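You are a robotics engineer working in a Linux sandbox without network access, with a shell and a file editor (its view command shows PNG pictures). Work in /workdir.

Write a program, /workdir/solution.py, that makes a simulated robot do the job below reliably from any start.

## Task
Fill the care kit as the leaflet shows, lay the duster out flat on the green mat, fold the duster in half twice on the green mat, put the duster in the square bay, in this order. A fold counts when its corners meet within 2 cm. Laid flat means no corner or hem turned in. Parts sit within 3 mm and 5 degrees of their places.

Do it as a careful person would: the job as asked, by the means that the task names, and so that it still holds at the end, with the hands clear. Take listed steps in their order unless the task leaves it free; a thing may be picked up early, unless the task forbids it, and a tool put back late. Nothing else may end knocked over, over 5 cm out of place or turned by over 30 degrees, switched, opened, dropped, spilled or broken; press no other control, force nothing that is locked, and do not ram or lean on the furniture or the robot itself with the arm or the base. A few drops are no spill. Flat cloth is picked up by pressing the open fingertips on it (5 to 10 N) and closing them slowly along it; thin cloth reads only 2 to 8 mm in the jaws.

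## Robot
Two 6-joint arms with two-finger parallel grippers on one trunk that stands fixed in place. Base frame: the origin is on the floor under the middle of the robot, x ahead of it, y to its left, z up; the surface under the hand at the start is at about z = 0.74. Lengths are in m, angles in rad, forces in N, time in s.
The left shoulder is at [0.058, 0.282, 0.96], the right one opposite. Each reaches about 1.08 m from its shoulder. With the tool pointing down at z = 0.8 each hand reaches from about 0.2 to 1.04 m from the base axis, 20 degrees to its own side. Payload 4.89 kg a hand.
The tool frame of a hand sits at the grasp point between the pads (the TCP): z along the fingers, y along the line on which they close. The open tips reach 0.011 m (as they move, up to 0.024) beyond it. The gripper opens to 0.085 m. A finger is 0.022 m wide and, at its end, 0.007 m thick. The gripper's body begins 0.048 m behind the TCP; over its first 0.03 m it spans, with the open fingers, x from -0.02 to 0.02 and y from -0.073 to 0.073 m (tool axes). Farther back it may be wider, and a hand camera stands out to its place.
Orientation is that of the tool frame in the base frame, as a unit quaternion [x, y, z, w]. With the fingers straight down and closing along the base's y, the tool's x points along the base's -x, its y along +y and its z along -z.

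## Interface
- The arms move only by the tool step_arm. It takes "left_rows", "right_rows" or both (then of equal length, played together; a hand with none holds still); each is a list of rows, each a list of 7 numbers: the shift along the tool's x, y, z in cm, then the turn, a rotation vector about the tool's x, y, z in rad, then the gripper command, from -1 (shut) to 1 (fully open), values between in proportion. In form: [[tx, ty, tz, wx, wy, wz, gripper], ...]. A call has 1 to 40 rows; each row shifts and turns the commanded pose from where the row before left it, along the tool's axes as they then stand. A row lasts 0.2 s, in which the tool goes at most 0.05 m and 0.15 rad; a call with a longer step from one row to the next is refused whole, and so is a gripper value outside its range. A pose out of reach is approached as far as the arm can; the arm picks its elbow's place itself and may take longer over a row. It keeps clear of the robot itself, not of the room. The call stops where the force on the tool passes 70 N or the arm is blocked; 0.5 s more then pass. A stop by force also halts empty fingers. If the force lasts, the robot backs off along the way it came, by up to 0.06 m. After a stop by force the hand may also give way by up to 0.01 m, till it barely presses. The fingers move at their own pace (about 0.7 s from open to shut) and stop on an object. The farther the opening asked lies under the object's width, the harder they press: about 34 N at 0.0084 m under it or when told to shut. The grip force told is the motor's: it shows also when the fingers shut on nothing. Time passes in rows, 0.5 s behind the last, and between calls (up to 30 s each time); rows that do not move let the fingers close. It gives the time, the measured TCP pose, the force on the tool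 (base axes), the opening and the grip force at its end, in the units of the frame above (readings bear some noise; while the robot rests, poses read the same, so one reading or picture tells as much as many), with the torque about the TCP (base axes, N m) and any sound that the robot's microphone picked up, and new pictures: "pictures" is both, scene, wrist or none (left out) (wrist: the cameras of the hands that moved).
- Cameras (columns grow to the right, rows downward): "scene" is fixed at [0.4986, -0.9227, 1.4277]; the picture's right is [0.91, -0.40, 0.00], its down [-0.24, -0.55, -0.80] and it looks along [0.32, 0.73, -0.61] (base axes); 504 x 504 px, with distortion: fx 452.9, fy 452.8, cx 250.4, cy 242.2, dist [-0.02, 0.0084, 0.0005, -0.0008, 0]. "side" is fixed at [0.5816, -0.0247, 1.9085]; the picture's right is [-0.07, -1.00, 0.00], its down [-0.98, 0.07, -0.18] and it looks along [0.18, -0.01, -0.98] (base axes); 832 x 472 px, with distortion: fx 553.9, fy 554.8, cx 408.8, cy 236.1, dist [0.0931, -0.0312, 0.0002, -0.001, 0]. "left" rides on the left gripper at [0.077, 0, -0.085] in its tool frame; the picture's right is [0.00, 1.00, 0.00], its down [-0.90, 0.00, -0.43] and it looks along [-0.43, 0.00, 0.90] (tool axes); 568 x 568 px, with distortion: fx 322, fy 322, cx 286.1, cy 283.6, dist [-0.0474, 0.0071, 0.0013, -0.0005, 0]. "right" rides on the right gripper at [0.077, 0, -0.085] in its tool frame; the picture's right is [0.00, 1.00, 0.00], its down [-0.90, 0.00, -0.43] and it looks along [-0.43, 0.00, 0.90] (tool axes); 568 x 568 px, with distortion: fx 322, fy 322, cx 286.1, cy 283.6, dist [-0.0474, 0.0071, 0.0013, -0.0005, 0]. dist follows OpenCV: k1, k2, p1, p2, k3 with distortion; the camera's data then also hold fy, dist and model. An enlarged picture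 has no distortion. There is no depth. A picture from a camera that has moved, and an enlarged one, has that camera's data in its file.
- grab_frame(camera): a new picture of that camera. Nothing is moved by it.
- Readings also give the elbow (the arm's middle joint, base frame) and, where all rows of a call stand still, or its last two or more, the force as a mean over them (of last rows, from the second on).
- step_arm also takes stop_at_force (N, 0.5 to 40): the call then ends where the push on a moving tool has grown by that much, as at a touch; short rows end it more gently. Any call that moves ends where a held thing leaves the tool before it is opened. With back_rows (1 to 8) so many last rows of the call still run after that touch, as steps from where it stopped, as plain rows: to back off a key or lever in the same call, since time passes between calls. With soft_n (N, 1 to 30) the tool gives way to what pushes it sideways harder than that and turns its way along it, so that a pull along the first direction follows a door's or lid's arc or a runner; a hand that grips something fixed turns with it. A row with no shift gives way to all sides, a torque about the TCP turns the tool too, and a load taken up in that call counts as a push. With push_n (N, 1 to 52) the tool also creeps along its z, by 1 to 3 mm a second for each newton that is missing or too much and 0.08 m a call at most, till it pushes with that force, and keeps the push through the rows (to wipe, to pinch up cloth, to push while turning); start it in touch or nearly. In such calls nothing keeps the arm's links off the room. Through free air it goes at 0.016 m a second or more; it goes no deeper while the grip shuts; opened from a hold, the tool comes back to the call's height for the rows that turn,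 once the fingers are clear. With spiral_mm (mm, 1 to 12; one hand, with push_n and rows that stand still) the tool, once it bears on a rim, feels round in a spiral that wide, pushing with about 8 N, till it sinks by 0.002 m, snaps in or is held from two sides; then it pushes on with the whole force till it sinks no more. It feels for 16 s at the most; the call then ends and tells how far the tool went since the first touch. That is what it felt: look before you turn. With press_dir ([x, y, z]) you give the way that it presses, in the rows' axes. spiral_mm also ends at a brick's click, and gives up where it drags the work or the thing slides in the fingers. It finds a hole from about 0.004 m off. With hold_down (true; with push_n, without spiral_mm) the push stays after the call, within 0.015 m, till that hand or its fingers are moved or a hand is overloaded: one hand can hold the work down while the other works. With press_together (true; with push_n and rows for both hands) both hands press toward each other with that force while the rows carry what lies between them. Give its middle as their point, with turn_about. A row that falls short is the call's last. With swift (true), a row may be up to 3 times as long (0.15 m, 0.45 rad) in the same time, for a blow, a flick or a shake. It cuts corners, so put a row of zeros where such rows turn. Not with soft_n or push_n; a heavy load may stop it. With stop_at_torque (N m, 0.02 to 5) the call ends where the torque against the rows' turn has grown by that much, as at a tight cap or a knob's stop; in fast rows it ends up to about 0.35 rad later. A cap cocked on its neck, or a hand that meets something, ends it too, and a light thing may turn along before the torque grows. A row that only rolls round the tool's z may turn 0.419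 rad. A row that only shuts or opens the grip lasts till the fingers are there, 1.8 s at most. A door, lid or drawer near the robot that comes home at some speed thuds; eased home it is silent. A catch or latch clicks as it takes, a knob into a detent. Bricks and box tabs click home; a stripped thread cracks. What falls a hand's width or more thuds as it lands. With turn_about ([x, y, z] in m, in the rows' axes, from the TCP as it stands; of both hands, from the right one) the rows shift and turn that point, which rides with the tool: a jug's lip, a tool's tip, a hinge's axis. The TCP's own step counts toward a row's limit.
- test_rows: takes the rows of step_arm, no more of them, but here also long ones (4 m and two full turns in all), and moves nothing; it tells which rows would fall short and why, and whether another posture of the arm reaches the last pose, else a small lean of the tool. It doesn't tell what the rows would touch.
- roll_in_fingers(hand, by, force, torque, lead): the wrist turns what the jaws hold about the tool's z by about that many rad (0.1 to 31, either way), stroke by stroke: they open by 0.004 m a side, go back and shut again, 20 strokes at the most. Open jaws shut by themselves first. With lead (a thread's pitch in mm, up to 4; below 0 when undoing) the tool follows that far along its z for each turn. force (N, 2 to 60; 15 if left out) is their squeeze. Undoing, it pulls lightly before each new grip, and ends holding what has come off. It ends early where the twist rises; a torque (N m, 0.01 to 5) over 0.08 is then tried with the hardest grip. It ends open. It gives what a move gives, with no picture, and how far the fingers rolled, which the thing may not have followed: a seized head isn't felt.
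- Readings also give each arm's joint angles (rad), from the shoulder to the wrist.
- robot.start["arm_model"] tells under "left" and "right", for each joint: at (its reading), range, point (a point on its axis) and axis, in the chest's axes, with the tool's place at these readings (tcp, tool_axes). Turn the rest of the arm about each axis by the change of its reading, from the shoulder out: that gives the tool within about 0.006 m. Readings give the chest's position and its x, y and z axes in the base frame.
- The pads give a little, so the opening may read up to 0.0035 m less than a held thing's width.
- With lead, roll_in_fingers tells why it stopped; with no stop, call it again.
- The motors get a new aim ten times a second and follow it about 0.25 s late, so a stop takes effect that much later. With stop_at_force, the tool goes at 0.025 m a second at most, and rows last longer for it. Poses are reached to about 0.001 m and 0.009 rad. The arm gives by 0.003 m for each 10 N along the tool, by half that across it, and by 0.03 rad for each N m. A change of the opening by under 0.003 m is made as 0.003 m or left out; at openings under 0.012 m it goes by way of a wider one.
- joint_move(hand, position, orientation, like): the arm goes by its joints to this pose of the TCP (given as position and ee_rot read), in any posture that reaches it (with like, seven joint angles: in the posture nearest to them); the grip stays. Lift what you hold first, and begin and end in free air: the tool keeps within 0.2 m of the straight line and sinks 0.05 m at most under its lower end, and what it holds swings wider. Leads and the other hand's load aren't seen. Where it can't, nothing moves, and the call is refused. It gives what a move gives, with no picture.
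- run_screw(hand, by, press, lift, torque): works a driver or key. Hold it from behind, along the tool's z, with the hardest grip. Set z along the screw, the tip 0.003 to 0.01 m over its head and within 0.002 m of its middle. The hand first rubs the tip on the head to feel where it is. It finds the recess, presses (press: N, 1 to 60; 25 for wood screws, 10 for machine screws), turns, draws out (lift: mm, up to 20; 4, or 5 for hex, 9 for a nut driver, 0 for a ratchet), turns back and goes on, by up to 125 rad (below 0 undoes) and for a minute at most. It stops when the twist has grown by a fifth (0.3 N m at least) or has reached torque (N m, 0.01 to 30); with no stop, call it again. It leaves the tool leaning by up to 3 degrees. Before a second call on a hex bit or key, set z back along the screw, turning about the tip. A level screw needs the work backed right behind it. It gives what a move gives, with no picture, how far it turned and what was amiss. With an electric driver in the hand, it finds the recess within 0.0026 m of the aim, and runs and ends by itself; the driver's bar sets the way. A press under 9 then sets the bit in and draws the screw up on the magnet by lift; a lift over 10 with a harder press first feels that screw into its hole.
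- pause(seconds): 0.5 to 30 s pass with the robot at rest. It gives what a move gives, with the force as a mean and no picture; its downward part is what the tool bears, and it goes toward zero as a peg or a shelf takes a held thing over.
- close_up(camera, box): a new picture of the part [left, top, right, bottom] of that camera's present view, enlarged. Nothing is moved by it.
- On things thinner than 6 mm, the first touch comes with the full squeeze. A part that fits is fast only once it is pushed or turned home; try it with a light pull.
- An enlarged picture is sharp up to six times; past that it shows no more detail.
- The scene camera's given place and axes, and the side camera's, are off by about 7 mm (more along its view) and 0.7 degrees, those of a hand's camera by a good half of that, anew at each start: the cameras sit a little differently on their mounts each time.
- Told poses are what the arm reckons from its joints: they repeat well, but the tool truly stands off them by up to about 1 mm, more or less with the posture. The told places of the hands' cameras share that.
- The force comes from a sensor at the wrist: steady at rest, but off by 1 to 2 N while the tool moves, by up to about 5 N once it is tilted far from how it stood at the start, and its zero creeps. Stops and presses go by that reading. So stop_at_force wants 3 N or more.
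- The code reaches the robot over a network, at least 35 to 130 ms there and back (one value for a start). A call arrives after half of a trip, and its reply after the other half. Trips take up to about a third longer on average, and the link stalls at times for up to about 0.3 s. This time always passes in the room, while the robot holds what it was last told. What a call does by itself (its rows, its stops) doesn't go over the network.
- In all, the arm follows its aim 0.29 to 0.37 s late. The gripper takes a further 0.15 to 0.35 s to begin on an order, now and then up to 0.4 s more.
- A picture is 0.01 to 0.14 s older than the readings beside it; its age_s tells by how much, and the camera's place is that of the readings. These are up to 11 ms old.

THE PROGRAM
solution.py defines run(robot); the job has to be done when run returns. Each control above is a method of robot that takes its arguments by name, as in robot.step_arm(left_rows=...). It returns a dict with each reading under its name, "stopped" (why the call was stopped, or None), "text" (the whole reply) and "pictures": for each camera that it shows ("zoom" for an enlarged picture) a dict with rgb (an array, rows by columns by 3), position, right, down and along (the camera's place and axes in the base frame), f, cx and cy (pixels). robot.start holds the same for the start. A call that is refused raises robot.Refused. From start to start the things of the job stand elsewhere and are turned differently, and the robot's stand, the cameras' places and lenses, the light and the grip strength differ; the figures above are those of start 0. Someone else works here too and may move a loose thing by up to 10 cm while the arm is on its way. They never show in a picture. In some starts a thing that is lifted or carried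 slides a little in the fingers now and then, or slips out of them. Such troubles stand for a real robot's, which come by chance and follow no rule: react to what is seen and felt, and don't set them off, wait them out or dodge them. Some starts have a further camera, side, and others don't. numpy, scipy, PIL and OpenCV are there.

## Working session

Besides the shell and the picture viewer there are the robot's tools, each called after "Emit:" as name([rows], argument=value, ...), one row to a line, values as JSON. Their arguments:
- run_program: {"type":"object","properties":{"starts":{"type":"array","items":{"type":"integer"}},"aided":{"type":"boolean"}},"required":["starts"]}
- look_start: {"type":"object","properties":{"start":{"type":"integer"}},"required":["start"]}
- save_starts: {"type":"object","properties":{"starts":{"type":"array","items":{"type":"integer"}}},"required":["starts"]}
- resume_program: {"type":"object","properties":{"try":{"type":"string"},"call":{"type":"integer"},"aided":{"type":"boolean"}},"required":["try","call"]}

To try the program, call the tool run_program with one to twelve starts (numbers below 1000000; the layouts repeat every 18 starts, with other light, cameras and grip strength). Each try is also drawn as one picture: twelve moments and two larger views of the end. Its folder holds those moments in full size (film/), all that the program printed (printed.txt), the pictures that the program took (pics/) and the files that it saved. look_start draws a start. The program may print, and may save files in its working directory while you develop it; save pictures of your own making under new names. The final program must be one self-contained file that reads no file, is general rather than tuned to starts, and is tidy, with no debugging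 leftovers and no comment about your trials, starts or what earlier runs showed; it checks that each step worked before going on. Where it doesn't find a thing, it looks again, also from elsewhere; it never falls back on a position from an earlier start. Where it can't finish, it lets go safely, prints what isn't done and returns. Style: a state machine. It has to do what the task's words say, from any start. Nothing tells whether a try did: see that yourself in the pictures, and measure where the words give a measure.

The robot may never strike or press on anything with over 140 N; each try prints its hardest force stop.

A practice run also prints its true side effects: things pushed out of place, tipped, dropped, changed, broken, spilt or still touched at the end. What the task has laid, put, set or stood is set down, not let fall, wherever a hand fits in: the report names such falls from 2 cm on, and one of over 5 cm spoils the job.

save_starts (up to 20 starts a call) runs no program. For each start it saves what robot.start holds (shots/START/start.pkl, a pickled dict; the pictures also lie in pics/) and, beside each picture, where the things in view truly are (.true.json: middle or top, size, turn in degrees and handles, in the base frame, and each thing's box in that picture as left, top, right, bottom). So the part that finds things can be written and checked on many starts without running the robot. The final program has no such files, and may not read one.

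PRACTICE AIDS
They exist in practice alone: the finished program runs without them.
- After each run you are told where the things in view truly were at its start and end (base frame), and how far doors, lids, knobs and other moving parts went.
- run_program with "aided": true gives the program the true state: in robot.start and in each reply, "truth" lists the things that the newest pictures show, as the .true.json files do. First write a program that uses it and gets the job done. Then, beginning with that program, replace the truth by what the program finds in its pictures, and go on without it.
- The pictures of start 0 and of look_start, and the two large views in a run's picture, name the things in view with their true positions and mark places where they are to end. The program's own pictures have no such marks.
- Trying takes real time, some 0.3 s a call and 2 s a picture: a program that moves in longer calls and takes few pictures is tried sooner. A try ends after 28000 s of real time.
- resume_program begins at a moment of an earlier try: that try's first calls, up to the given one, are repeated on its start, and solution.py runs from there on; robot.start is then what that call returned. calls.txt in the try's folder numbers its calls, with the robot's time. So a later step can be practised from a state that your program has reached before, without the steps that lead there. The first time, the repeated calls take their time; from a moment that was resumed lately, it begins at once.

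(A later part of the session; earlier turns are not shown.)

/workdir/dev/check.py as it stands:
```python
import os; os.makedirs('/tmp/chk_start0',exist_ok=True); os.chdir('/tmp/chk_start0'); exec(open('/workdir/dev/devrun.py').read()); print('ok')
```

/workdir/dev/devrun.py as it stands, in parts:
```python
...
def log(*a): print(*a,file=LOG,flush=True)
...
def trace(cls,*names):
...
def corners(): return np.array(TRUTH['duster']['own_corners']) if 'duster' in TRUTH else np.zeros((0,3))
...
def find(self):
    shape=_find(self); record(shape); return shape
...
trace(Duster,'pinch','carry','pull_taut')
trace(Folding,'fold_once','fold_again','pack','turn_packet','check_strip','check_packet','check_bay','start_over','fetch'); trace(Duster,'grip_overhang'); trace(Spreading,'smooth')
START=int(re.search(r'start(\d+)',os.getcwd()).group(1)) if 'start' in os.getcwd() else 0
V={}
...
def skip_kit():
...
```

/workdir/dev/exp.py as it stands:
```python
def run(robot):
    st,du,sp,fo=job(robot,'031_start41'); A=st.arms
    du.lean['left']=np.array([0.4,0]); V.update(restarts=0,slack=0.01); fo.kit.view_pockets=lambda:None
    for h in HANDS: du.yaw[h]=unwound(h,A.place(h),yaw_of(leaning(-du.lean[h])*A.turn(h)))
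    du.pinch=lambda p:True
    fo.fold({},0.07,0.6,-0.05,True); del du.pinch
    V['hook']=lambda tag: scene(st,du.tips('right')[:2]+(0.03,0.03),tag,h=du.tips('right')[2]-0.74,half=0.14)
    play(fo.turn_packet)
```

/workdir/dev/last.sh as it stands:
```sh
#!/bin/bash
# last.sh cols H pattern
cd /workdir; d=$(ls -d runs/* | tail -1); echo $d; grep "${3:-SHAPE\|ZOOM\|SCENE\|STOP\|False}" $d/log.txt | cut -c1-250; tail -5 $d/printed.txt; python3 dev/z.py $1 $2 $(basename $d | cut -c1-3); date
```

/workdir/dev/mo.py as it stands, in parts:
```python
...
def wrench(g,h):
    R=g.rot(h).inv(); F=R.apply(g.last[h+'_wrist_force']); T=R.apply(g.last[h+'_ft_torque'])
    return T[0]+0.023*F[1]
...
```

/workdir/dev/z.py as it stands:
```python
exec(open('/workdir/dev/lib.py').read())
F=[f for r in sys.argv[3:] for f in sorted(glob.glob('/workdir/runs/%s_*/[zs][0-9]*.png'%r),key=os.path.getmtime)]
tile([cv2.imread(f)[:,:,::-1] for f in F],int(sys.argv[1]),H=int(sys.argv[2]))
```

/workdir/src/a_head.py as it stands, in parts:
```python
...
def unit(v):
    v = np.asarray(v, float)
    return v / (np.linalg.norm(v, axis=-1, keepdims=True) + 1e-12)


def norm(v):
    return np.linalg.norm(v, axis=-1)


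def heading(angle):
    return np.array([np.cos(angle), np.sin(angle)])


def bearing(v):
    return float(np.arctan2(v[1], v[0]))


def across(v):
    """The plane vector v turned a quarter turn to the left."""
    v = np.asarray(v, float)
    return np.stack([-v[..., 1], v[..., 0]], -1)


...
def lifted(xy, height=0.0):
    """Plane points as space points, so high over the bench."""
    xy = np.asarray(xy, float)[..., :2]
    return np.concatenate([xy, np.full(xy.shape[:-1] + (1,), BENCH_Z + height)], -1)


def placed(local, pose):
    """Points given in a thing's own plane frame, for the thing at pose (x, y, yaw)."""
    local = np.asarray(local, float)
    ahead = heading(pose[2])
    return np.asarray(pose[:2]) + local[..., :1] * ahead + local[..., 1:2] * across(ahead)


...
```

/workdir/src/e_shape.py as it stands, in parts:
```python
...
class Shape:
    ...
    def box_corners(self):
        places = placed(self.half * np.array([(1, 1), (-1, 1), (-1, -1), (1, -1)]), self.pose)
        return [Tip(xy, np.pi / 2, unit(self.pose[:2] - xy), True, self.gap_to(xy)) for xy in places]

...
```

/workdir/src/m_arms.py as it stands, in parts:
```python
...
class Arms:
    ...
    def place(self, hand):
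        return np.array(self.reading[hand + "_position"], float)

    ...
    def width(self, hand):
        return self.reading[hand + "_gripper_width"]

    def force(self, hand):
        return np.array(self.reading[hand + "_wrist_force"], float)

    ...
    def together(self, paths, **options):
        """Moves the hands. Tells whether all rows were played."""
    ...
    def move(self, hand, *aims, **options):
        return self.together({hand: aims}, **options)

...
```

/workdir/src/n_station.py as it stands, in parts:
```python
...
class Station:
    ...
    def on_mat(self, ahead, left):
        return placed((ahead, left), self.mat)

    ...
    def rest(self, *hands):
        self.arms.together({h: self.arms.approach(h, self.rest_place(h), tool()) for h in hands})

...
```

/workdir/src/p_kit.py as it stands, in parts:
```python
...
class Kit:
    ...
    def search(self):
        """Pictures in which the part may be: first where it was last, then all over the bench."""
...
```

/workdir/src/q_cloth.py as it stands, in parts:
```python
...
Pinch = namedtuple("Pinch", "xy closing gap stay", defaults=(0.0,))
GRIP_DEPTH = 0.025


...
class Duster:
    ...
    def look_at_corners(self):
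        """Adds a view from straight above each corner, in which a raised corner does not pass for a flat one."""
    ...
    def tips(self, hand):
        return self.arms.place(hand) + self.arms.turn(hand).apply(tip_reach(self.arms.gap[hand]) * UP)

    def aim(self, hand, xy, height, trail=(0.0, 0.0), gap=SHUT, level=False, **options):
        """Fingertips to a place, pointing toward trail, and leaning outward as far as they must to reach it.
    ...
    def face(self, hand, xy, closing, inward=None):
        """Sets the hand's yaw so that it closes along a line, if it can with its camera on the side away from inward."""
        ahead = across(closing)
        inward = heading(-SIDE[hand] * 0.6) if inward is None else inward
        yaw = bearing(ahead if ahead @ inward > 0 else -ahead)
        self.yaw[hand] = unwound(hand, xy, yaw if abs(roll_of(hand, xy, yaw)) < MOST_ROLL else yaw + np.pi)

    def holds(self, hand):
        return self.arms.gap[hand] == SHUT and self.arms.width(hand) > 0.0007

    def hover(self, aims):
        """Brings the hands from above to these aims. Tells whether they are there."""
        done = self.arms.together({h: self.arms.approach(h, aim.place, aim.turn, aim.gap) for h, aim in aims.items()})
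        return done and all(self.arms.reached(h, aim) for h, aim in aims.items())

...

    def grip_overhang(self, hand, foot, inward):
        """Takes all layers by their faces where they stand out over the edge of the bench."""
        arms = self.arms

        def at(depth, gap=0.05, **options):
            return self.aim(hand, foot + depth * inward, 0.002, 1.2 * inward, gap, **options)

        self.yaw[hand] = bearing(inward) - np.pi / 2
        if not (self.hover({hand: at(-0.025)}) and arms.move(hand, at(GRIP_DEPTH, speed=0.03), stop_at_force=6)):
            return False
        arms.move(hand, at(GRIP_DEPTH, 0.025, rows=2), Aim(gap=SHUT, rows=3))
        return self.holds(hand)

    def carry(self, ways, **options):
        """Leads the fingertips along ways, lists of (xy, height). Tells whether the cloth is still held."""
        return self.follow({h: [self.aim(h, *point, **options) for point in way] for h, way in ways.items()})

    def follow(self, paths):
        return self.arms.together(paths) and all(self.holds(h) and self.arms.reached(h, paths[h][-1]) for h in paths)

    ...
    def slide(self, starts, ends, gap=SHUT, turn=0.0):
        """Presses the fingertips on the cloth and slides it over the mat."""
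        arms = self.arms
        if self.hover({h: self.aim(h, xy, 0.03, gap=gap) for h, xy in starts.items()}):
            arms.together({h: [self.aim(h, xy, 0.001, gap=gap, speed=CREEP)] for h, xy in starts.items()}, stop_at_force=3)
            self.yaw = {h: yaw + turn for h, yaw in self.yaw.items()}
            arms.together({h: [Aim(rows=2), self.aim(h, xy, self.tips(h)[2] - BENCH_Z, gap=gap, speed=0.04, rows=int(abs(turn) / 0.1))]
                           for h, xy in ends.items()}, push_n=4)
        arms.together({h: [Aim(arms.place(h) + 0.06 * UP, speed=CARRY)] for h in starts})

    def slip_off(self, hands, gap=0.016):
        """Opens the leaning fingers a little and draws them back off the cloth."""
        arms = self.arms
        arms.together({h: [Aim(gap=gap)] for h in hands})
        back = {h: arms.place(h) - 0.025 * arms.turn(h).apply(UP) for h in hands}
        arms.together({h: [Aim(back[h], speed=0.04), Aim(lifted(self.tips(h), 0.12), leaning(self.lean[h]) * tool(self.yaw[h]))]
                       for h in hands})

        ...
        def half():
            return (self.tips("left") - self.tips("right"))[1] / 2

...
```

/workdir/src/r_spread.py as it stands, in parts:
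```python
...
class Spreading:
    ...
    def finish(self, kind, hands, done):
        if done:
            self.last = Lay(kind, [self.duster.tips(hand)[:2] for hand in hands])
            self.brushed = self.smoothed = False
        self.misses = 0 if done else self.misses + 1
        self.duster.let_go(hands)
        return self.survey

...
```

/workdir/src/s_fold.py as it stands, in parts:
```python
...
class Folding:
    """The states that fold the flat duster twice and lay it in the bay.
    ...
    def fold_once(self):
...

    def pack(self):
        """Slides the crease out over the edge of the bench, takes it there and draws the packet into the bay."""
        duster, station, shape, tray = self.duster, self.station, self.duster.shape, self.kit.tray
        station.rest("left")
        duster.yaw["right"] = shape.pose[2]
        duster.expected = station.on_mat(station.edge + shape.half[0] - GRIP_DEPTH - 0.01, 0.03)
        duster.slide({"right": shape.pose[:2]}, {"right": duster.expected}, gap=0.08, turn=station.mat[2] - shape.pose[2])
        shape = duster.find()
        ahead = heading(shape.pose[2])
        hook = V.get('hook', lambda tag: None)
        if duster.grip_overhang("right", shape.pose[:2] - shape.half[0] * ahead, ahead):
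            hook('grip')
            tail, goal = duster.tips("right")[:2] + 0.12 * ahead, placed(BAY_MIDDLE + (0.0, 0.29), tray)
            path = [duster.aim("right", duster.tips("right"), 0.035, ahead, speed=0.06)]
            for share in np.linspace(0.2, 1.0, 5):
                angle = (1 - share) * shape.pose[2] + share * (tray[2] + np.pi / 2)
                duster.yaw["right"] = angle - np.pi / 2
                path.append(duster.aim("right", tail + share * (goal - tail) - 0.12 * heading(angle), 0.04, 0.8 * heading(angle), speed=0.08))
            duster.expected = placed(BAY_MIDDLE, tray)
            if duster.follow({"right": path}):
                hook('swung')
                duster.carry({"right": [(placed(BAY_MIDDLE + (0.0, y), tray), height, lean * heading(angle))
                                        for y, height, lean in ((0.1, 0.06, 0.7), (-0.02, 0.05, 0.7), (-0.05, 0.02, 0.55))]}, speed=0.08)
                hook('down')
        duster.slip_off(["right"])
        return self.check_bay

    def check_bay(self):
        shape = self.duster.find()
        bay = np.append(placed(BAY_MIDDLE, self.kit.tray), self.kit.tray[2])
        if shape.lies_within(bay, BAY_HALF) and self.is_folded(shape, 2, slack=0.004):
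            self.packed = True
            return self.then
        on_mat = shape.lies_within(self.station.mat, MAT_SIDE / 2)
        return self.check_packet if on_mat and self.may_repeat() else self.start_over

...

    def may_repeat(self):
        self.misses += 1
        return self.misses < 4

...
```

View /workdir/dev/m.png

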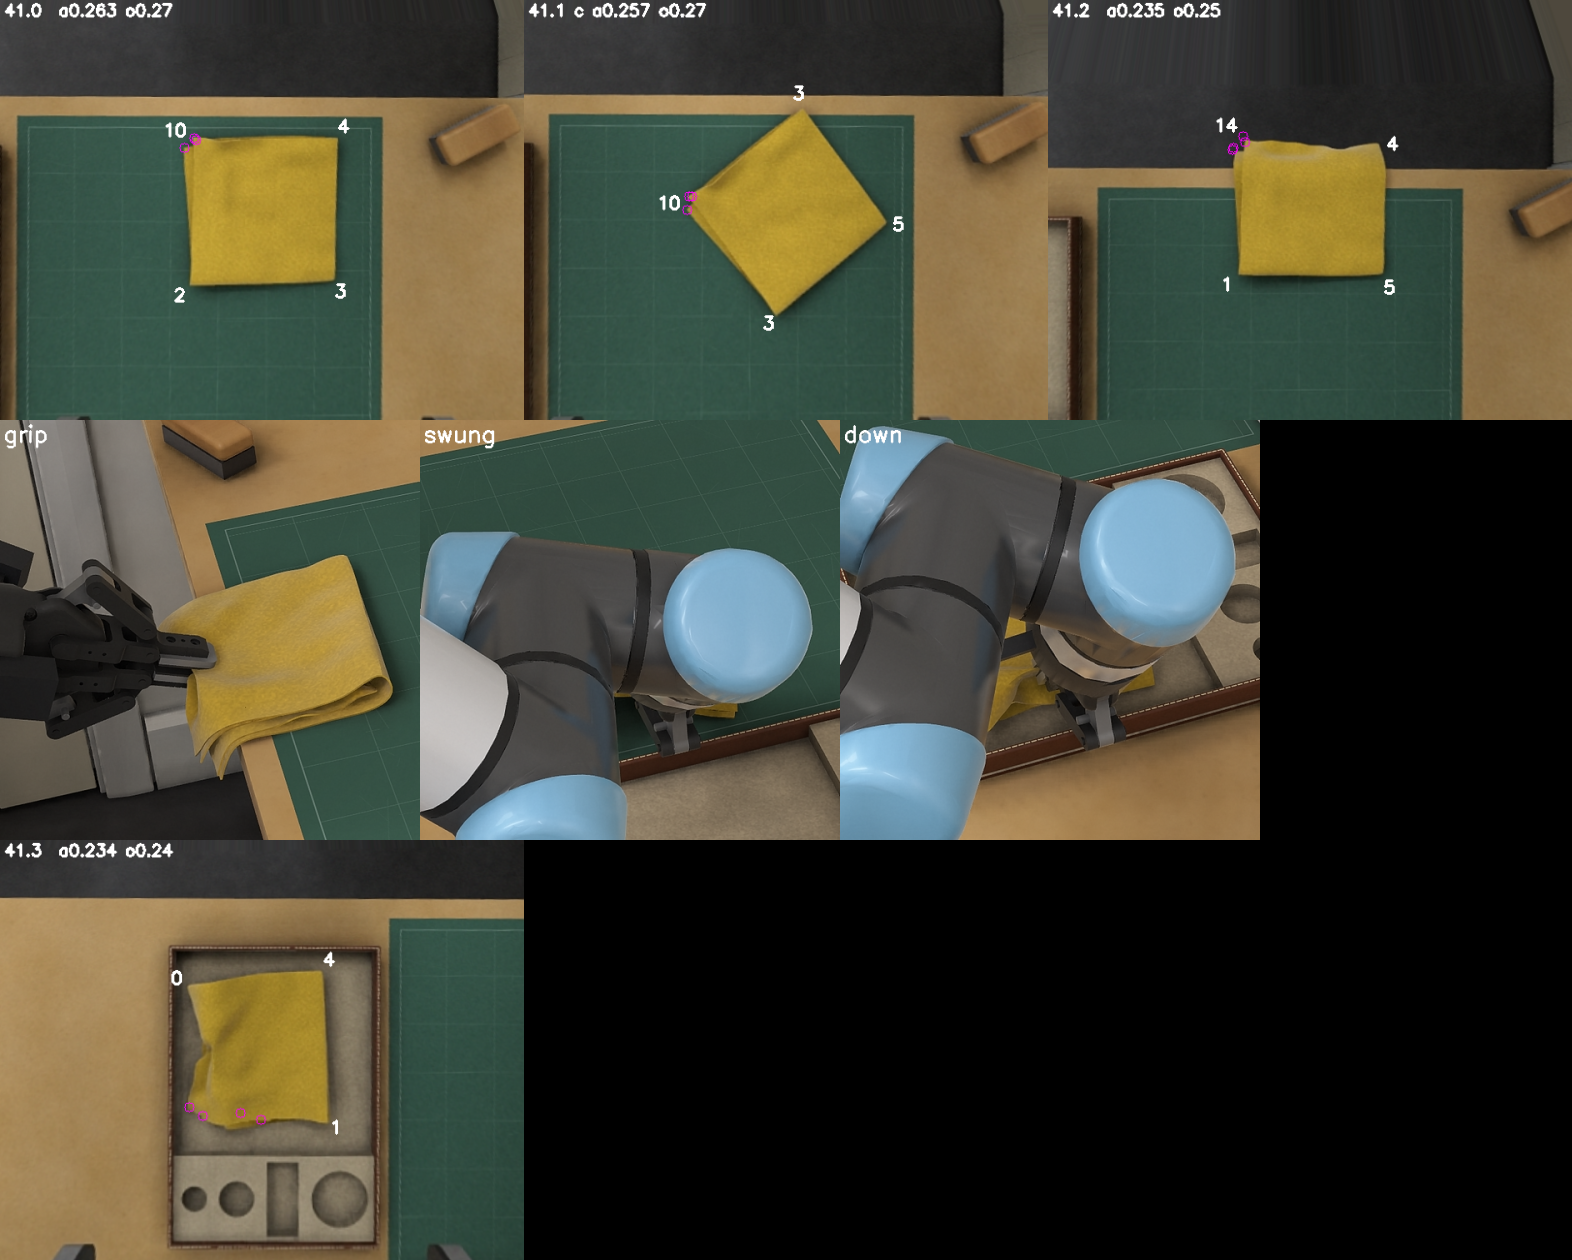

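```bash
cd /workdir; python3 - <<'EOF'
p='/workdir/src/q_cloth.py'; s=open(p).read()
a=s.index("            self.yaw = {h: yaw + turn for"); b=s.index("        arms.together({h: [Aim(arms.place(h) + 0.06 * UP")
s=s[:a]+'''            paths = {h: [Aim(rows=2)] for h in starts}
            for share in (0.5, 1.0):
                for h, xy in starts.items():
                    self.yaw[h] += turn / 2
                    paths[h].append(self.aim(h, xy + share * (ends[h] - xy), self.tips(h)[2] - BENCH_Z, gap=gap,
                                             speed=0.04, rows=int(abs(turn) / 0.2)))
            arms.together(paths, push_n=4)
'''+s[b:]
a=s.index('    def grip_overhang(self'); b=s.index('    def carry(self, ways')
s=s[:a]+'''    def grip_overhang(self, hand, xy, inward):
        """Takes all layers by their faces where they stand out over the edge of the bench."""
        arms = self.arms

        def at(back, gap=0.05, **options):
            return self.aim(hand, xy - back * inward, -0.002, 1.2 * inward, gap, **options)

        self.yaw[hand] = bearing(inward) - np.pi / 2
        if not (self.hover({hand: at(0.055)}) and arms.move(hand, at(0.0, speed=0.03), stop_at_force=6)):
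            return False
        arms.move(hand, at(0.0, 0.025, rows=2), Aim(gap=SHUT, rows=3))
        return self.holds(hand)

'''+s[b:]
s=s.replace('GRIP_DEPTH = 0.025\n','')
open(p,'w').write(s)
p='/workdir/src/s_fold.py'; s=open(p).read()
s=s.replace("shape.half[0] - GRIP_DEPTH - 0.01, 0.03)","shape.half[0] - 0.038, 0.03)")
s=s.replace('''duster.grip_overhang("right", shape.pose[:2] - shape.half[0] * ahead, ahead)''','''duster.grip_overhang("right", (station.on_mat(station.edge - 0.009, 0.03)[0], shape.pose[1]), ahead)''')
open(p,'w').write(s)
EOF
python3 dev/check.py
```

```text
ok
```

Emit:
resume_program(try="031_start41", call=155, aided=true)

```text
start 41: the program ran to its end; ended at 519 s after 46 calls; force stops 0; side effects: none; picture: runs/046_start41/film.png
truly, at the start (base frame, m): wax tin middle [0.761, 0.271, 0.753], turned -130.0 degrees; horsehair brush middle [0.619, 0.165, 0.756], turned -153.0 degrees; balm bottle middle [0.717, 0.155, 0.779], turned 28.0 degrees; edge slicker middle [0.801, 0.351, 0.771], turned -61.0 degrees; duster middle [0.873, 0.178, 0.758], its own corners [[0.896, 0.301, 0.741], [0.901, 0.198, 0.741], [0.909, 0.027, 0.741], [0.828, 0.225, 0.742]], 28% lying open; green mat top [0.79, -0.11, 0.74], turned -90.0 degrees; square bay top [0.738, -0.42, 0.745], turned -90.0 degrees; care kit tray middle [0.78, -0.42, 0.751], turned -90.0 degrees; door lever middle [0.389, 0.672, 1.021], turned to -0.0 degrees (shut 0.0, open 40.0)
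truly, at the end (base frame, m): wax tin middle [0.625, 0.499, 0.753], turned -52.0 degrees; horsehair brush middle [0.619, 0.165, 0.756], turned -153.0 degrees; balm bottle middle [0.692, 0.489, 0.779], turned 111.0 degrees; edge slicker middle [0.801, 0.351, 0.771], turned -61.0 degrees; duster middle [0.74, -0.413, 0.75], its own corners [[0.663, -0.336, 0.748], [0.679, -0.352, 0.751], [0.678, -0.353, 0.756], [0.661, -0.336, 0.746]], 28% lying open; green mat top [0.79, -0.11, 0.74], turned -90.0 degrees; square bay top [0.737, -0.42, 0.745], turned -90.0 degrees; care kit tray middle [0.78, -0.42, 0.751], turned -90.0 degrees; care kit leaflet middle [1.073, -0.368, 0.873], turned -89.0 degrees; door lever middle [0.389, 0.672, 1.021], turned to -0.0 degrees (shut 0.0, open 40.0)
truly, parts that move: door lever turns from 0 (shut) to 40 (open) degrees: -0 at the start, -0 to -0 on the way, -0 at the end
```

```bash
cd /workdir; dev/last.sh 4 360 'SHAPE\|SCENE\|STOP\|False\|grip_over\|TEXT\|<pack'
```

```text
runs/046_start41
SHAPE 0  area 0.262 open 0.27 top 0.761 box [0.6978, -0.0441, 0.0273] [151.0, 152.0] flaw 3 cuts [10, 2, 4, 4] D [14, 17, 2, 7, 16, 15] corners [[0.633, -0.125, 0.743], [0.625, -0.113, 0.744], [0.623, -0.115, 0.75], [0.633, -0.125, 0.741]]
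   #11 t=442/115 slide<turn_packet<play {'stop_at_force': 3} r[0.698, -0.0434, 0.757] F[-0.9, -0.3, 2.8] w80.0 STOP stopped in row 8 (right hand): the force on the tool changed by as much as was asked; the 
SHAPE 1  area 0.263 open 0.27 top 0.761 box [0.7157, -0.0806, -0.0081] [150.0, 153.0] flaw 5 cuts [5, 3, 13, 1] D [16, 19, 2, 6, 17, 18] corners [[0.778, 0.001, 0.743], [0.786, -0.013, 0.744], [0.787, -0.011, 0.75], [0.777, 0.002, 0.741]]
SHAPE 1 c area 0.257 open 0.27 top 0.761 box [0.7145, -0.0802, 0.0018] [147.0, 153.0] flaw 5 cuts [4, 5, 10, 2] D [16, 19, 2, 6, 17, 18] corners [[0.778, 0.001, 0.743], [0.786, -0.013, 0.744], [0.787, -0.011, 0.75], [0.777, 0.002, 0.741]]
   #25 t=478/184 rest<pack<play  l[0.619, 0.2889, 0.982] F[0.5, -0.8, -0.1] w85.3 
   #26 t=482/188 hover<slide<pack  r[0.713, -0.0808, 0.782] F[-1.1, 0.3, 1.2] w80.0 
   #27 t=484/193 slide<pack<play {'stop_at_force': 3} r[0.7143, -0.0795, 0.7574] F[-0.8, -0.7, 2.5] w80.0 STOP stopped in row 8 (right hand): the force on the tool changed by as much as was asked; the 
   #28 t=488/210 slide<pack<play {'push_n': 4} r[0.6121, -0.0808, 0.7569] F[1.1, 0.7, 3.8] w80.0 
   #29 t=490/215 slide<pack<play  r[0.6129, -0.0811, 0.8158] F[-1.0, 0.1, 0.7] w80.0 
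SHAPE 2  area 0.229 open 0.25 top 0.757 box [0.6211, -0.0811, 0.0263] [131.0, 154.0] flaw 3 cuts [5, 5, 9, 4] D [15, 17, 2, 7, 16, 16] corners [[0.676, -0.001, 0.743], [0.683, -0.014, 0.744], [0.685, -0.012, 0.75], [0.676, 0.0, 0.741]]
   #32 t=498/224 hover<grip_overhang<pack  r[0.4928, -0.0827, 0.7453] F[-3.2, -1.5, -0.9] w50.5 
   #33 t=501/229 grip_overhang<pack {'stop_at_force': 6} r[0.5467, -0.0813, 0.7464] F[-3.8, -1.1, -1.1] w50.5 
   #34 t=503/244 grip_overhang<pack  r[0.5434, -0.0815, 0.7466] F[-4.8, -1.3, 1.4] w2.3 
grip_overhang(right,(0.5673,-0.08111),[0.9997, 0.0263]) -> True
SCENE grip [[0.658, -0.002, 0.743], [0.661, -0.015, 0.744], [0.662, -0.013, 0.749], [0.658, 0.0, 0.741]]
   #37 t=508/277 follow<pack<play  r[0.7381, -0.2679, 0.7964] F[-3.8, -0.6, -0.9] w2.3 
SCENE swung [[0.645, -0.159, 0.743], [0.66, -0.155, 0.744], [0.659, -0.154, 0.751], [0.643, -0.16, 0.741]]
   #40 t=513/302 follow<carry<pack  r[0.7387, -0.4827, 0.781] F[-3.1, 0.4, 1.8] w2.3 
SCENE down [[0.663, -0.336, 0.748], [0.679, -0.353, 0.751], [0.678, -0.355, 0.757], [0.661, -0.336, 0.746]]
   #43 t=514/314 slip_off<pack<play  r[0.7387, -0.4829, 0.7808] F[-3.0, 0.1, 1.0] w16.5 
   #44 t=517/322 slip_off<pack<play  r[0.7397, -0.4708, 0.8602] F[-1.4, 0.9, 0.3] w16.5 
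SHAPE 3  area 0.280 open 0.28 top 0.765 box [0.7445, -0.4089, 0.0189] [155.0, 158.0] flaw 8 cuts [3, 1, 14, 5] D [23, 26, 3, 5, 24, 25] corners [[0.663, -0.336, 0.748], [0.679, -0.352, 0.751], [0.678, -0.353, 0.756], [0.661, -0.336, 0.746]]
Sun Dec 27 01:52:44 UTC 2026
```

View /workdir/dev/m.png

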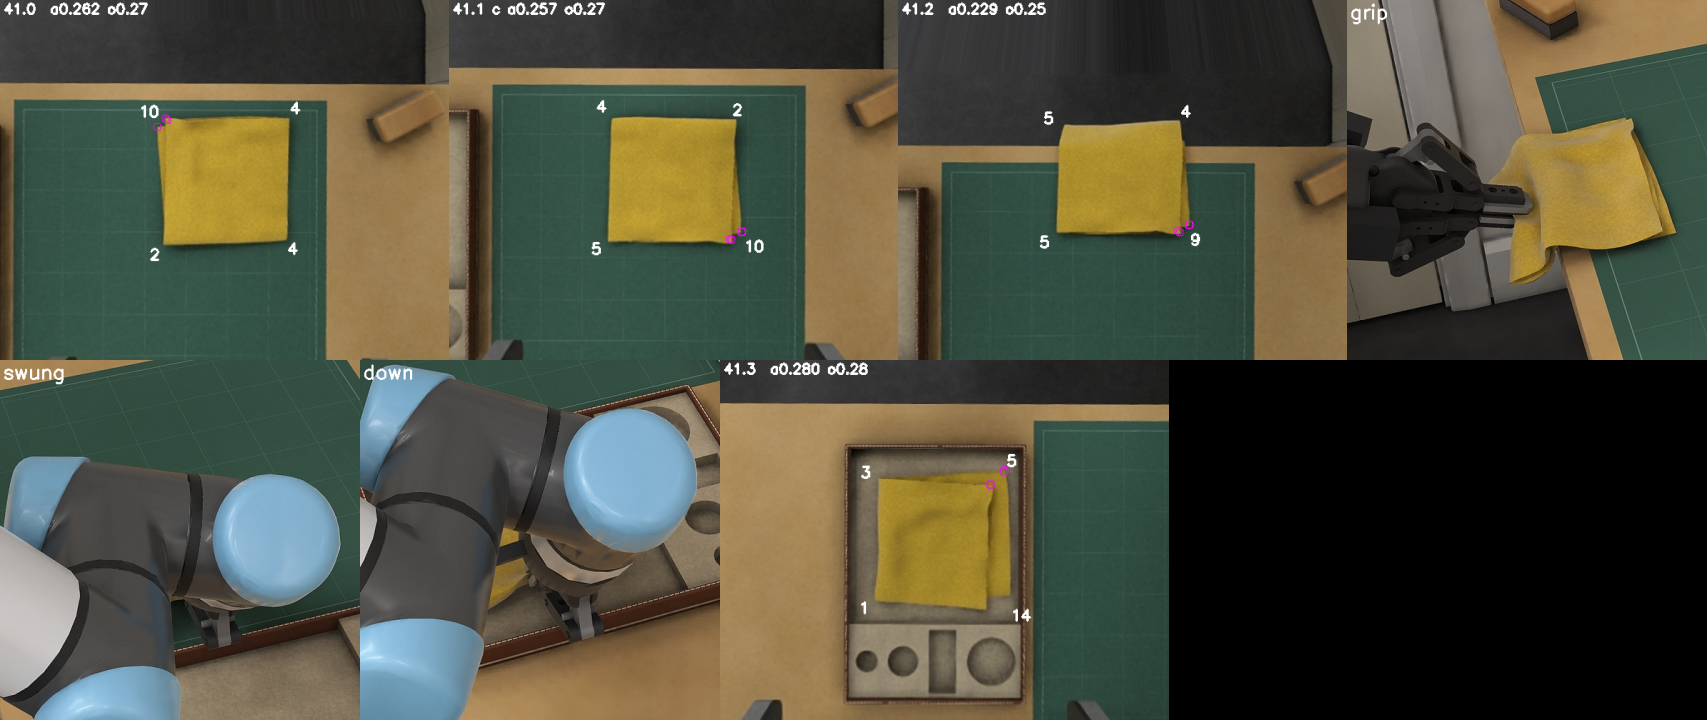

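```bash
cd /workdir; python3 - <<'EOF'
p='/workdir/src/q_cloth.py'; s=open(p).read()
a=s.index('    def grip_overhang(self'); b=s.index('    def carry(self, ways')
s=s[:a]+s[b:]
open(p,'w').write(s)
p='/workdir/src/s_fold.py'; s=open(p).read()
a=s.index('    def pack(self'); b=s.index('    def check_bay(')
s=s[:a]+'''    def pack(self):
        """Takes the packet by its crease, swings it round on the mat and draws it over the rim into the bay."""
        duster, tray, yaw = self.duster, self.kit.tray, self.station.mat[2]
        hook = V.get('hook', lambda tag: None)
        if self.feed_into_jaws():
            hook('grip')
            tail, goal = duster.tips("right")[:2] + 0.12 * heading(yaw), placed(BAY_MIDDLE + (0.0, 0.28), tray)
            path = [duster.aim("right", duster.tips("right") - 0.015 * lifted(heading(yaw)), 0.04, heading(yaw), speed=0.06)]
            for share in np.linspace(0.2, 1.0, 5):
                angle = yaw + share * (tray[2] + np.pi / 2 - yaw)
                duster.yaw["right"] = angle - np.pi / 2
                path.append(duster.aim("right", tail + share * (goal - tail) - 0.135 * heading(angle), 0.04, 0.8 * heading(angle), speed=0.08))
            duster.expected = placed(BAY_MIDDLE, tray)
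            if duster.follow({"right": path}):
                hook('swung')
                duster.carry({"right": [(placed(BAY_MIDDLE + (0.0, y), tray), height, lean * heading(angle))
                                        for y, height, lean in ((0.1, 0.06, 0.7), (-0.02, 0.05, 0.7), (-0.05, 0.02, 0.55))]}, speed=0.08)
                hook('down')
        duster.slip_off(["right"])
        return self.check_bay

'''+s[b:]
s=s.replace('''    def may_repeat(self):''','''    def feed_into_jaws(self):
        """The right hand waits level with the bench, at its edge, and the left slides the packet in: so all layers are held."""
        duster, station, shape = self.duster, self.station, self.duster.shape
        ahead, mouth = heading(station.mat[2]), station.on_mat(station.edge - 0.004, 0.03)

        def jaws(gap, back=0.0, **options):
            return duster.aim("right", mouth - back * ahead, gap / 2 - 0.004, np.pi / 2 * ahead, gap, **options)

        station.rest("left")
        duster.yaw = {"left": shape.pose[2] - 2.7, "right": station.mat[2] - np.pi / 2}
        if not (duster.hover({"right": jaws(0.036, 0.02)}) and duster.arms.move("right", jaws(0.036, speed=CREEP), stop_at_force=6)):
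            return False
        duster.expected = mouth + (shape.half[0] - V.get('deep', 0.03)) * ahead
        duster.slide({"left": shape.pose[:2]}, {"left": duster.expected}, gap=0.08, turn=station.mat[2] - shape.pose[2])
        V.get('hook', lambda tag: None)('fed')
        duster.arms.move("right", jaws(0.024, rows=2), jaws(0.012, rows=2), Aim(gap=SHUT, rows=3))
        station.rest("left")
        return duster.holds("right")

    def may_repeat(self):''')
open(p,'w').write(s)
p='/workdir/dev/devrun.py'; s=open(p).read()
s=s.replace("trace(Duster,'grip_overhang')","trace(Folding,'feed_into_jaws')")
open(p,'w').write(s)
EOF
python3 dev/check.py
```

```text
ok
```

Emit:
resume_program(try="031_start41", call=155, aided=true)

```text
start 41: the program ran to its end; ended at 528 s after 47 calls; force stops 0; side effects: none; picture: runs/047_start41/film.png
truly, at the start (base frame, m): wax tin middle [0.761, 0.271, 0.753], turned -130.0 degrees; horsehair brush middle [0.619, 0.165, 0.756], turned -153.0 degrees; balm bottle middle [0.717, 0.155, 0.779], turned 28.0 degrees; edge slicker middle [0.801, 0.351, 0.771], turned -61.0 degrees; duster middle [0.873, 0.178, 0.758], its own corners [[0.896, 0.301, 0.741], [0.901, 0.198, 0.741], [0.909, 0.027, 0.741], [0.828, 0.225, 0.742]], 28% lying open; green mat top [0.79, -0.11, 0.74], turned -90.0 degrees; square bay top [0.738, -0.42, 0.745], turned -90.0 degrees; care kit tray middle [0.78, -0.42, 0.751], turned -90.0 degrees; door lever middle [0.389, 0.672, 1.021], turned to -0.0 degrees (shut 0.0, open 40.0)
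truly, at the end (base frame, m): wax tin middle [0.625, 0.499, 0.753], turned -52.0 degrees; horsehair brush middle [0.619, 0.165, 0.756], turned -153.0 degrees; balm bottle middle [0.692, 0.489, 0.779], turned 111.0 degrees; edge slicker middle [0.801, 0.351, 0.771], turned -61.0 degrees; duster middle [0.738, -0.428, 0.749], its own corners [[0.661, -0.363, 0.748], [0.671, -0.361, 0.749], [0.672, -0.355, 0.756], [0.659, -0.366, 0.746]], 26% lying open; green mat top [0.79, -0.11, 0.74], turned -90.0 degrees; square bay top [0.738, -0.42, 0.745], turned -90.0 degrees; care kit tray middle [0.78, -0.42, 0.751], turned -90.0 degrees; care kit leaflet middle [1.073, -0.368, 0.873], turned -89.0 degrees; door lever middle [0.389, 0.672, 1.021], turned to -0.0 degrees (shut 0.0, open 40.0)
truly, parts that move: door lever turns from 0 (shut) to 40 (open) degrees: -0 at the start, -0 to -0 on the way, -0 at the end
```

```bash
cd /workdir; dev/last.sh 4 360 'SHAPE\|SCENE\|STOP\|False\|grip_over\|TEXT\|<pack'
```

```text
runs/047_start41
SHAPE 0  area 0.261 open 0.27 top 0.763 box [0.6981, -0.0441, 0.0303] [151.0, 152.0] flaw 3 cuts [9, 2, 4, 5] D [16, 17, 2, 8, 17, 15] corners [[0.634, -0.126, 0.743], [0.625, -0.113, 0.744], [0.623, -0.116, 0.751], [0.634, -0.125, 0.741]]
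   #11 t=442/197 slide<turn_packet<play {'stop_at_force': 3} r[0.6987, -0.0437, 0.7569] F[-0.8, -1.0, 2.3] w80.0 STOP stopped in row 8 (right hand): the force on the tool changed by as much as was asked; the 
SHAPE 1  area 0.261 open 0.27 top 0.763 box [0.7168, -0.0802, -0.0107] [149.0, 153.0] flaw 4 cuts [3, 3, 12, 0] D [16, 19, 2, 8, 18, 16] corners [[0.779, 0.001, 0.743], [0.787, -0.013, 0.744], [0.789, -0.011, 0.751], [0.779, 0.001, 0.741]]
SHAPE 1 c area 0.257 open 0.27 top 0.763 box [0.7158, -0.0798, -0.0026] [147.0, 153.0] flaw 5 cuts [4, 4, 10, 1] D [16, 19, 2, 8, 18, 16] corners [[0.779, 0.001, 0.743], [0.787, -0.013, 0.744], [0.789, -0.011, 0.751], [0.779, 0.001, 0.741]]
   #25 t=478/276 rest<feed_into_jaws<pack  l[0.6215, 0.2904, 0.9789] F[0.5, -0.8, 0.2] w85.3 
   #26 t=484/279 hover<feed_into_jaws<pack  r[0.5288, -0.077, 0.7667] F[-4.0, -1.2, -1.3] w36.0 
   TEXT right hand out of reach, approached as far as the arm can: row 23 (row 23: joint 4 at its end (1 is at the shoulder); short by 0.011 m and 0.017 rad)
   #27 t=486/280 feed_into_jaws<pack {'stop_at_force': 6} r[0.5488, -0.0797, 0.7536] F[-3.2, -1.5, -0.7] w36.0 
   #29 t=494/286 slide<feed_into_jaws<pack {'stop_at_force': 3} l[0.7161, -0.0798, 0.7575] F[0.2, -0.2, 2.5] w80.3 STOP stopped in row 8 (left hand): the force on the tool changed by as much as was asked; the c
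   #30 t=498/293 slide<feed_into_jaws<pack {'push_n': 4} l[0.6165, -0.0799, 0.757] F[1.3, -0.4, 3.4] w80.3 
   #31 t=499/296 slide<feed_into_jaws<pack  l[0.6162, -0.08, 0.8153] F[-0.1, 0.0, 0.1] w80.3 
SCENE fed [[0.68, 0.0, 0.743], [0.688, -0.013, 0.744], [0.689, -0.011, 0.751], [0.679, 0.001, 0.741]]
   #34 t=507/310 feed_into_jaws<pack  r[0.5478, -0.0792, 0.7416] F[-3.5, -2.4, -0.6] w4.1 
   #35 t=512/319 rest<feed_into_jaws<pack  l[0.6182, 0.2895, 0.9811] F[0.3, -0.6, 0.6] w80.3 
SCENE grip [[0.68, 0.0, 0.743], [0.687, -0.012, 0.744], [0.688, -0.01, 0.75], [0.679, 0.001, 0.741]]
   #38 t=518/345 follow<pack<play  r[0.7385, -0.292, 0.7975] F[-4.4, -0.7, -0.4] w4.1 
SCENE swung [[0.65, -0.189, 0.742], [0.661, -0.183, 0.744], [0.659, -0.181, 0.751], [0.649, -0.191, 0.741]]
   #41 t=522/360 follow<carry<pack  r[0.7386, -0.483, 0.781] F[-2.4, 0.8, 0.3] w3.5 
SCENE down [[0.661, -0.363, 0.748], [0.671, -0.36, 0.749], [0.672, -0.354, 0.756], [0.659, -0.366, 0.746]]
   #44 t=523/367 slip_off<pack<play  r[0.7386, -0.4829, 0.7808] F[-2.4, 0.0, 0.4] w15.9 
   #45 t=526/374 slip_off<pack<play  r[0.7397, -0.4707, 0.8598] F[-0.8, 0.6, -0.2] w15.7 
SHAPE 2  area 0.266 open 0.26 top 0.767 box [0.7426, -0.4304, -0.0072] [154.0, 152.0] flaw 5 cuts [1, 4, 3, 11] D [10, 20, 4, 9, 16, 13] corners [[0.661, -0.363, 0.748], [0.671, -0.361, 0.749], [0.672, -0.355, 0.756], [0.659, -0.366, 0.746]]
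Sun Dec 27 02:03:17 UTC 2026
```

View /workdir/dev/m.png

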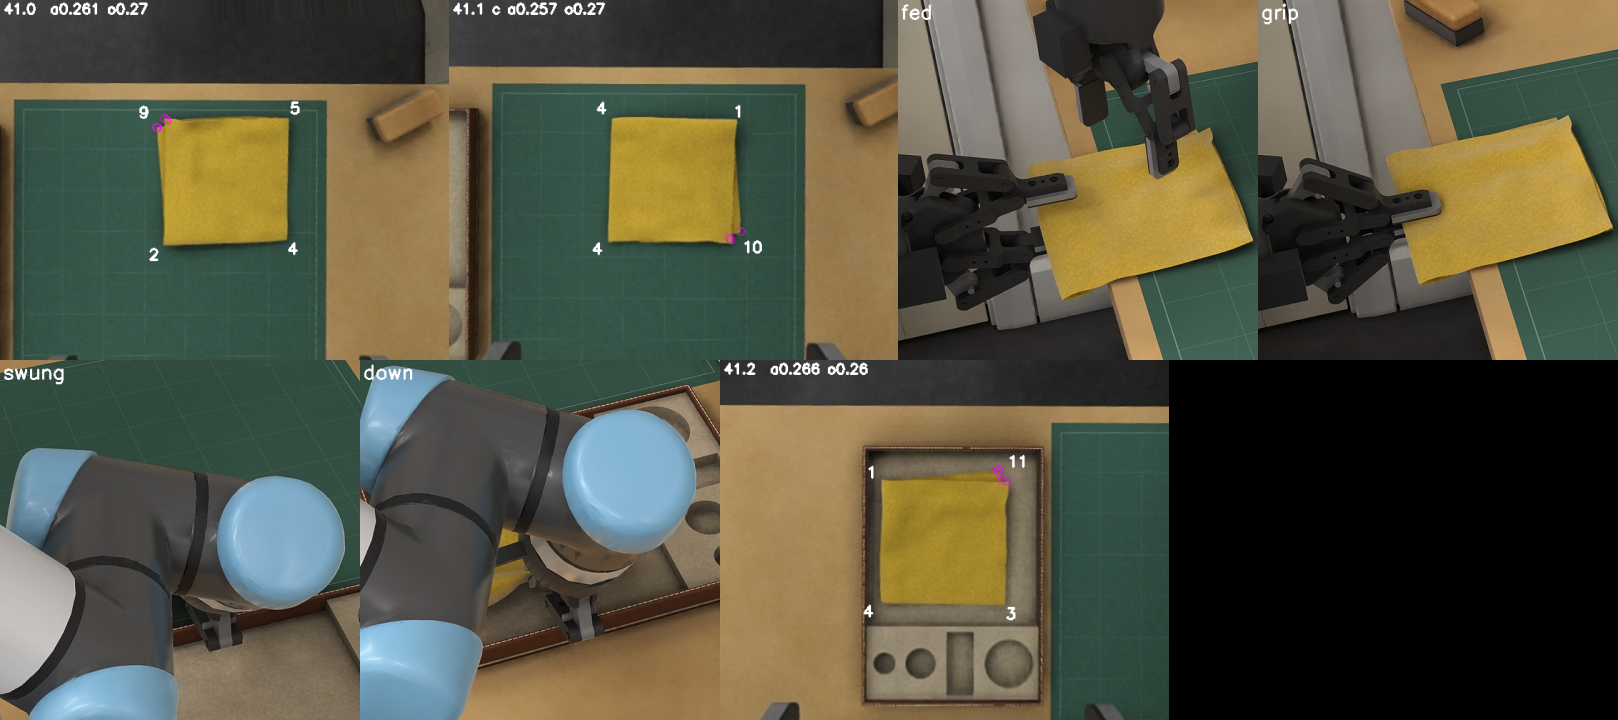

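```bash
cd /workdir; cat > dev/f1.py <<'EOF'
import re,sys,glob,ast
import numpy as np
for d in sorted(glob.glob('/workdir/runs/%s_*'%sys.argv[1]),key=lambda d:int(d.split('start')[1])):
    L=open(d+'/log.txt').read().split('\n'); K=None; pend=None; held=None
    for l in L:
        if l.startswith('SHAPE'):
            K=np.array(ast.literal_eval(l.split('corners')[1].strip()))
            if pend is not None and len(K):
                K0,P=pend; pend=None; out=[]
                order=np.argsort(K0[:,1])
                for ids,p in ((order[2:],P[0]),(order[:2],P[1])):
                    n,f=sorted(ids,key=lambda i:K0[i,0])
                    chord=np.linalg.norm(K0[n]-K0[f])*1000; mid=(K0[n,0]+K0[f,0])/2
                    sgn=np.sign(K[:,0].mean()-ast.literal_eval(re.search(r'box (\[.*?\])',l).group(1))[0])
                    out.append('chord %.0f pinch-mid %+.0f far-longer %+.0f dy %+.0f z %.0f/%.0f'%(chord,1000*(p[0]-mid),1000*sgn*(K[f,0]-K[n,0]),1000*(K[f,1]-K[n,1]),1000*(K[n,2]-.741),1000*(K[f,2]-.741)))
                print(d.split('_')[-1],'held x %.2f'%held,'sgn',sgn,' | '.join(out))
        m=re.search(r'let_go<finish.*l\[([\d.]+),',l)
        if m: held=float(m.group(1))
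        if re.search(r'pinch<fold<fold_once.*stop_at',l):
            pend=(K,[ast.literal_eval(x) for x in re.findall(r' [lr](\[.*?\])',l)])
EOF
python3 dev/f1.py 044
```

```text
start60 held x 0.65 sgn 1.0 chord 282 pinch-mid +2 far-longer -23 dy +16 z 17/6 | chord 290 pinch-mid +1 far-longer +19 dy +7 z 13/12
start61 held x 0.91 sgn -1.0 chord 278 pinch-mid -1 far-longer +26 dy -6 z 4/10 | chord 293 pinch-mid -0 far-longer -0 dy -4 z 2/0
start61 held x 0.65 sgn -1.0 chord 289 pinch-mid -1 far-longer +7 dy +7 z 2/0 | chord 287 pinch-mid +1 far-longer +4 dy +3 z 7/0
start62 held x 0.91 sgn -1.0 chord 284 pinch-mid -2 far-longer +7 dy +8 z 13/6 | chord 292 pinch-mid -2 far-longer +2 dy +6 z 5/0
start63 held x 0.62 sgn 1.0 chord 285 pinch-mid -2 far-longer +1 dy -4 z 7/8 | chord 291 pinch-mid +0 far-longer -2 dy -3 z 4/5
start63 held x 0.91 sgn 1.0 chord 279 pinch-mid -0 far-longer -5 dy +0 z 9/20 | chord 288 pinch-mid +0 far-longer +15 dy +5 z 0/10
start64 held x 0.62 sgn -1.0 chord 294 pinch-mid +0 far-longer +1 dy +1 z 3/0 | chord 293 pinch-mid +0 far-longer -0 dy +1 z 4/0
start65 held x 0.64 sgn -1.0 chord 278 pinch-mid +3 far-longer -0 dy +10 z 3/0 | chord 292 pinch-mid -2 far-longer +5 dy +9 z 0/0
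start66 held x 0.65 sgn 1.0 chord 287 pinch-mid -1 far-longer -1 dy +9 z 0/0 | chord 291 pinch-mid +3 far-longer -1 dy +8 z 0/13
start67 held x 0.91 sgn -1.0 chord 289 pinch-mid -2 far-longer +4 dy -2 z 9/2 | chord 282 pinch-mid +1 far-longer -14 dy -7 z 0/0
start68 held x 0.91 sgn -1.0 chord 296 pinch-mid +1 far-longer +1 dy -1 z 1/0 | chord 287 pinch-mid +2 far-longer -0 dy +0 z 3/0
start69 held x 0.91 sgn 1.0 chord 281 pinch-mid +3 far-longer -12 dy -15 z 0/18 | chord 288 pinch-mid +2 far-longer -5 dy -3 z 0/13
start70 held x 0.62 sgn -1.0 chord 288 pinch-mid -0 far-longer +4 dy -5 z 0/0 | chord 291 pinch-mid +1 far-longer +3 dy -9 z 3/3
start71 held x 0.65 sgn -1.0 chord 285 pinch-mid +0 far-longer +4 dy +5 z 4/0 | chord 291 pinch-mid -2 far-longer +6 dy +2 z 1/0
start71 held x 0.91 sgn -1.0 chord 294 pinch-mid +0 far-longer +2 dy +0 z 4/0 | chord 288 pinch-mid -1 far-longer -4 dy -5 z 4/5
```

```bash
cd /workdir; sed -i 's|gap / 2 - 0.004, np.pi / 2 \* ahead, gap|gap / 2 - 0.004, 1.47 * ahead, gap|; s|(-0.05, 0.02, 0.55))\]}|(-0.042, 0.02, 0.55))]}|' src/s_fold.py; cat > dev/exp.py <<'EOF'
skip_kit(); V.update(rounds=12,restarts=0,slack=0.012)
_fp=Kit.find_part
def fp(self):
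    self.tray=np.array([0.78,round(self.station.mat[1],2)-0.31,0.0]); return _fp(self)
Kit.find_part=fp
def truth(st,hand='left'):
    st.robot.grab_frame(camera='scene'); return corners().copy()
def chords(K): return [round(1000*norm(K[i]-K[j])) for i,j in ((0,1),(1,2),(2,3),(3,0))],np.round(1000*(K[:,2]-.741)).astype(int).tolist()
_f1=Folding.fold_once
def f1(self):
    du,st=self.duster,self.station; sh=du.shape; K0=corners().copy()
    C=[min(sh.tips,key=lambda t:norm(t.xy-b.xy)).xy for b in sh.box_corners()]   # far-left, near-left, near-right, far-right
    mode=START%2
    for l,r in (((0,2),(1,3)) if mode else ((0,1),(2,3))):
        a,b=C[l],C[r]; u=unit(a-b); sa,sb=a+0.026*unit(sh.pose[:2]-a),b+0.026*unit(sh.pose[:2]-b)
        st.rest(*HANDS); du.face('left',sa,across(u),-u); du.face('right',sb,across(u),u)
        du.slide({'left':sa,'right':sb},{'left':sa+0.012*u,'right':sb-0.012*u})
    st.rest(*HANDS); du.find(); du.look_at_corners()
    log('STRETCH','diag' if mode else 'side',chords(K0),'->',chords(corners()))
    return _f1(self)
Folding.fold_once=f1
VAR=[dict(),dict(force=18),dict(force=5),dict(gap=.045),dict(force=18,gap=.045),dict(stay=.95,gap=.05,tilt=.02),dict(stagger=True),dict(gap=.08),dict(steps=10),dict(force=28,gap=.055)]
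def pinch2(du,P,force=9,steps=4,stagger=False,far=None,**k):
    A=du.arms
    for hand,other in zip(HANDS,HANDS[::-1]): du.face(hand,P[hand].xy,P[hand].closing,P[other].xy-P[hand].xy)
    if not du.hover({h:du.aim(h,p.xy,0.02,gap=p.gap,level=True) for h,p in P.items()}): return None
    A.together({h:[du.aim(h,p.xy,0.003,gap=p.gap,level=True,speed=CREEP)] for h,p in P.items()},stop_at_force=4)
    def stroke(h):
        p=P[h]; way=p.gap-0.013; shift=np.append((p.stay*way/2+0.0005)*p.closing,0.0)
        return [Aim(A.place(h)+s*shift,gap=p.gap-s*way) for s in np.arange(1,steps+1)/steps]+[Aim(gap=SHUT,rows=2)]
    T={}
    for hs in ([[far],[HANDS[far=='left']]] if stagger else [HANDS]):
        A.together({h:[Aim(rows=2)] for h in hs},push_n=force)
        for h in hs: T[h]=(A.reading[h+'_ft_torque'][0],A.force(h)[2])
        A.together({h:stroke(h) for h in hs},push_n=force)
    return T
_f2=Folding.fold_again
def f2(self):
    du,st=self.duster,self.station; A=du.arms; sh=du.shape
    near,far=HANDS if st.mat[1]<0 else HANDS[::-1]
    for n in range(20):
        if A.reading['clock']>1000: break
        v=(n+START*3)%len(VAR); var=VAR[v]
        st.rest(*HANDS); K0=truth(st); o=np.argsort(K0[:,1]); R,L=K0[o[:2]],K0[o[2:]]
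        left=unit(L.mean(0)[:2]-R.mean(0)[:2]); ahead=-across(left); base=K0.mean(0)[:2]+left*(0,-0.04,0.04)[n%3]
        if norm(L.mean(0)-R.mean(0))<0.26 or max(norm(L[0]-L[1]),norm(R[0]-R[1]))>0.045: log('GIVEUP',K0.tolist()); break
        du.lean={near:0.4*ahead+var.get('tilt',0)*left,far:var.get('tilt',0)*left}
        P={h:Pinch(base+d*ahead,left,var.get('gap',0.065),var.get('stay',0.0)) for h,d in ((near,0.02),(far,0.128))}
        T=pinch2(du,P,far=far,**var); K1=truth(st)
        mv=np.round(1000*(K1-K0)[:,:2]@left).astype(int); tb=lambda ids:sorted(ids,key=lambda i:-K0[i,2])
        log('TRIAL',n,v,var,'R',mv[tb(o[:2])].tolist(),'L',mv[tb(o[2:])].tolist(),'w %.1f %.1f'%(1000*A.width(near),1000*A.width(far)),'T',T and T[near],'pre',round(1000*norm(R[0]-R[1])),round(1000*norm(L[0]-L[1])))
        A.together({h:[Aim(gap=P[h].gap)] for h in HANDS}); A.together({h:[Aim(A.place(h)+0.03*UP,speed=0.06)] for h in HANDS})
        st.rest(*HANDS); du.lean=dict.fromkeys(HANDS,np.zeros(2)); K2=truth(st)
        du.yaw={h:-SIDE[h]*np.pi/2 for h in HANDS}
        y=K2.mean(0)[1]; hx=K2[:,0].mean()+0.058; hy=(K2[o[2:],1].min()-K2[o[:2],1].max())/2-0.02
        du.slide({h:np.array([hx,y+SIDE[h]*hy]) for h in HANDS},{h:np.array([0.665,sp_y(st)+SIDE[h]*0.132]) for h in HANDS},gap=0.08)
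    du.lean=dict.fromkeys(HANDS,np.zeros(2)); st.rest(*HANDS); du.find(); du.look_at_corners()
    return _f2(self)
def sp_y(st): return st.mat[1]+np.clip(-0.25*st.mat[1],-0.02,0.02)
Folding.fold_again=f2
_cb=Folding.check_bay
def cb(self):
    r=_cb(self); du=self.duster; K=corners().copy(); xy=K[np.argmax(K[:,2])][:2]; xy=xy+0.008*unit(du.shape.middle-xy)
    if r is None:
        du.yaw['right']=0.0; du.hover({'right':du.aim('right',xy,0.05)}); du.arms.move('right',du.aim('right',xy,0.005,speed=CREEP),stop_at_force=4)
        du.arms.move('right',Aim(rows=15),push_n=8); du.arms.move('right',Aim(du.arms.place('right')+0.06*UP,speed=0.05)); du.find()
        log('PAT',K.tolist(),'->',corners().tolist())
    return r
Folding.check_bay=cb
EOF
python3 dev/check.py
```

```text
ok
```

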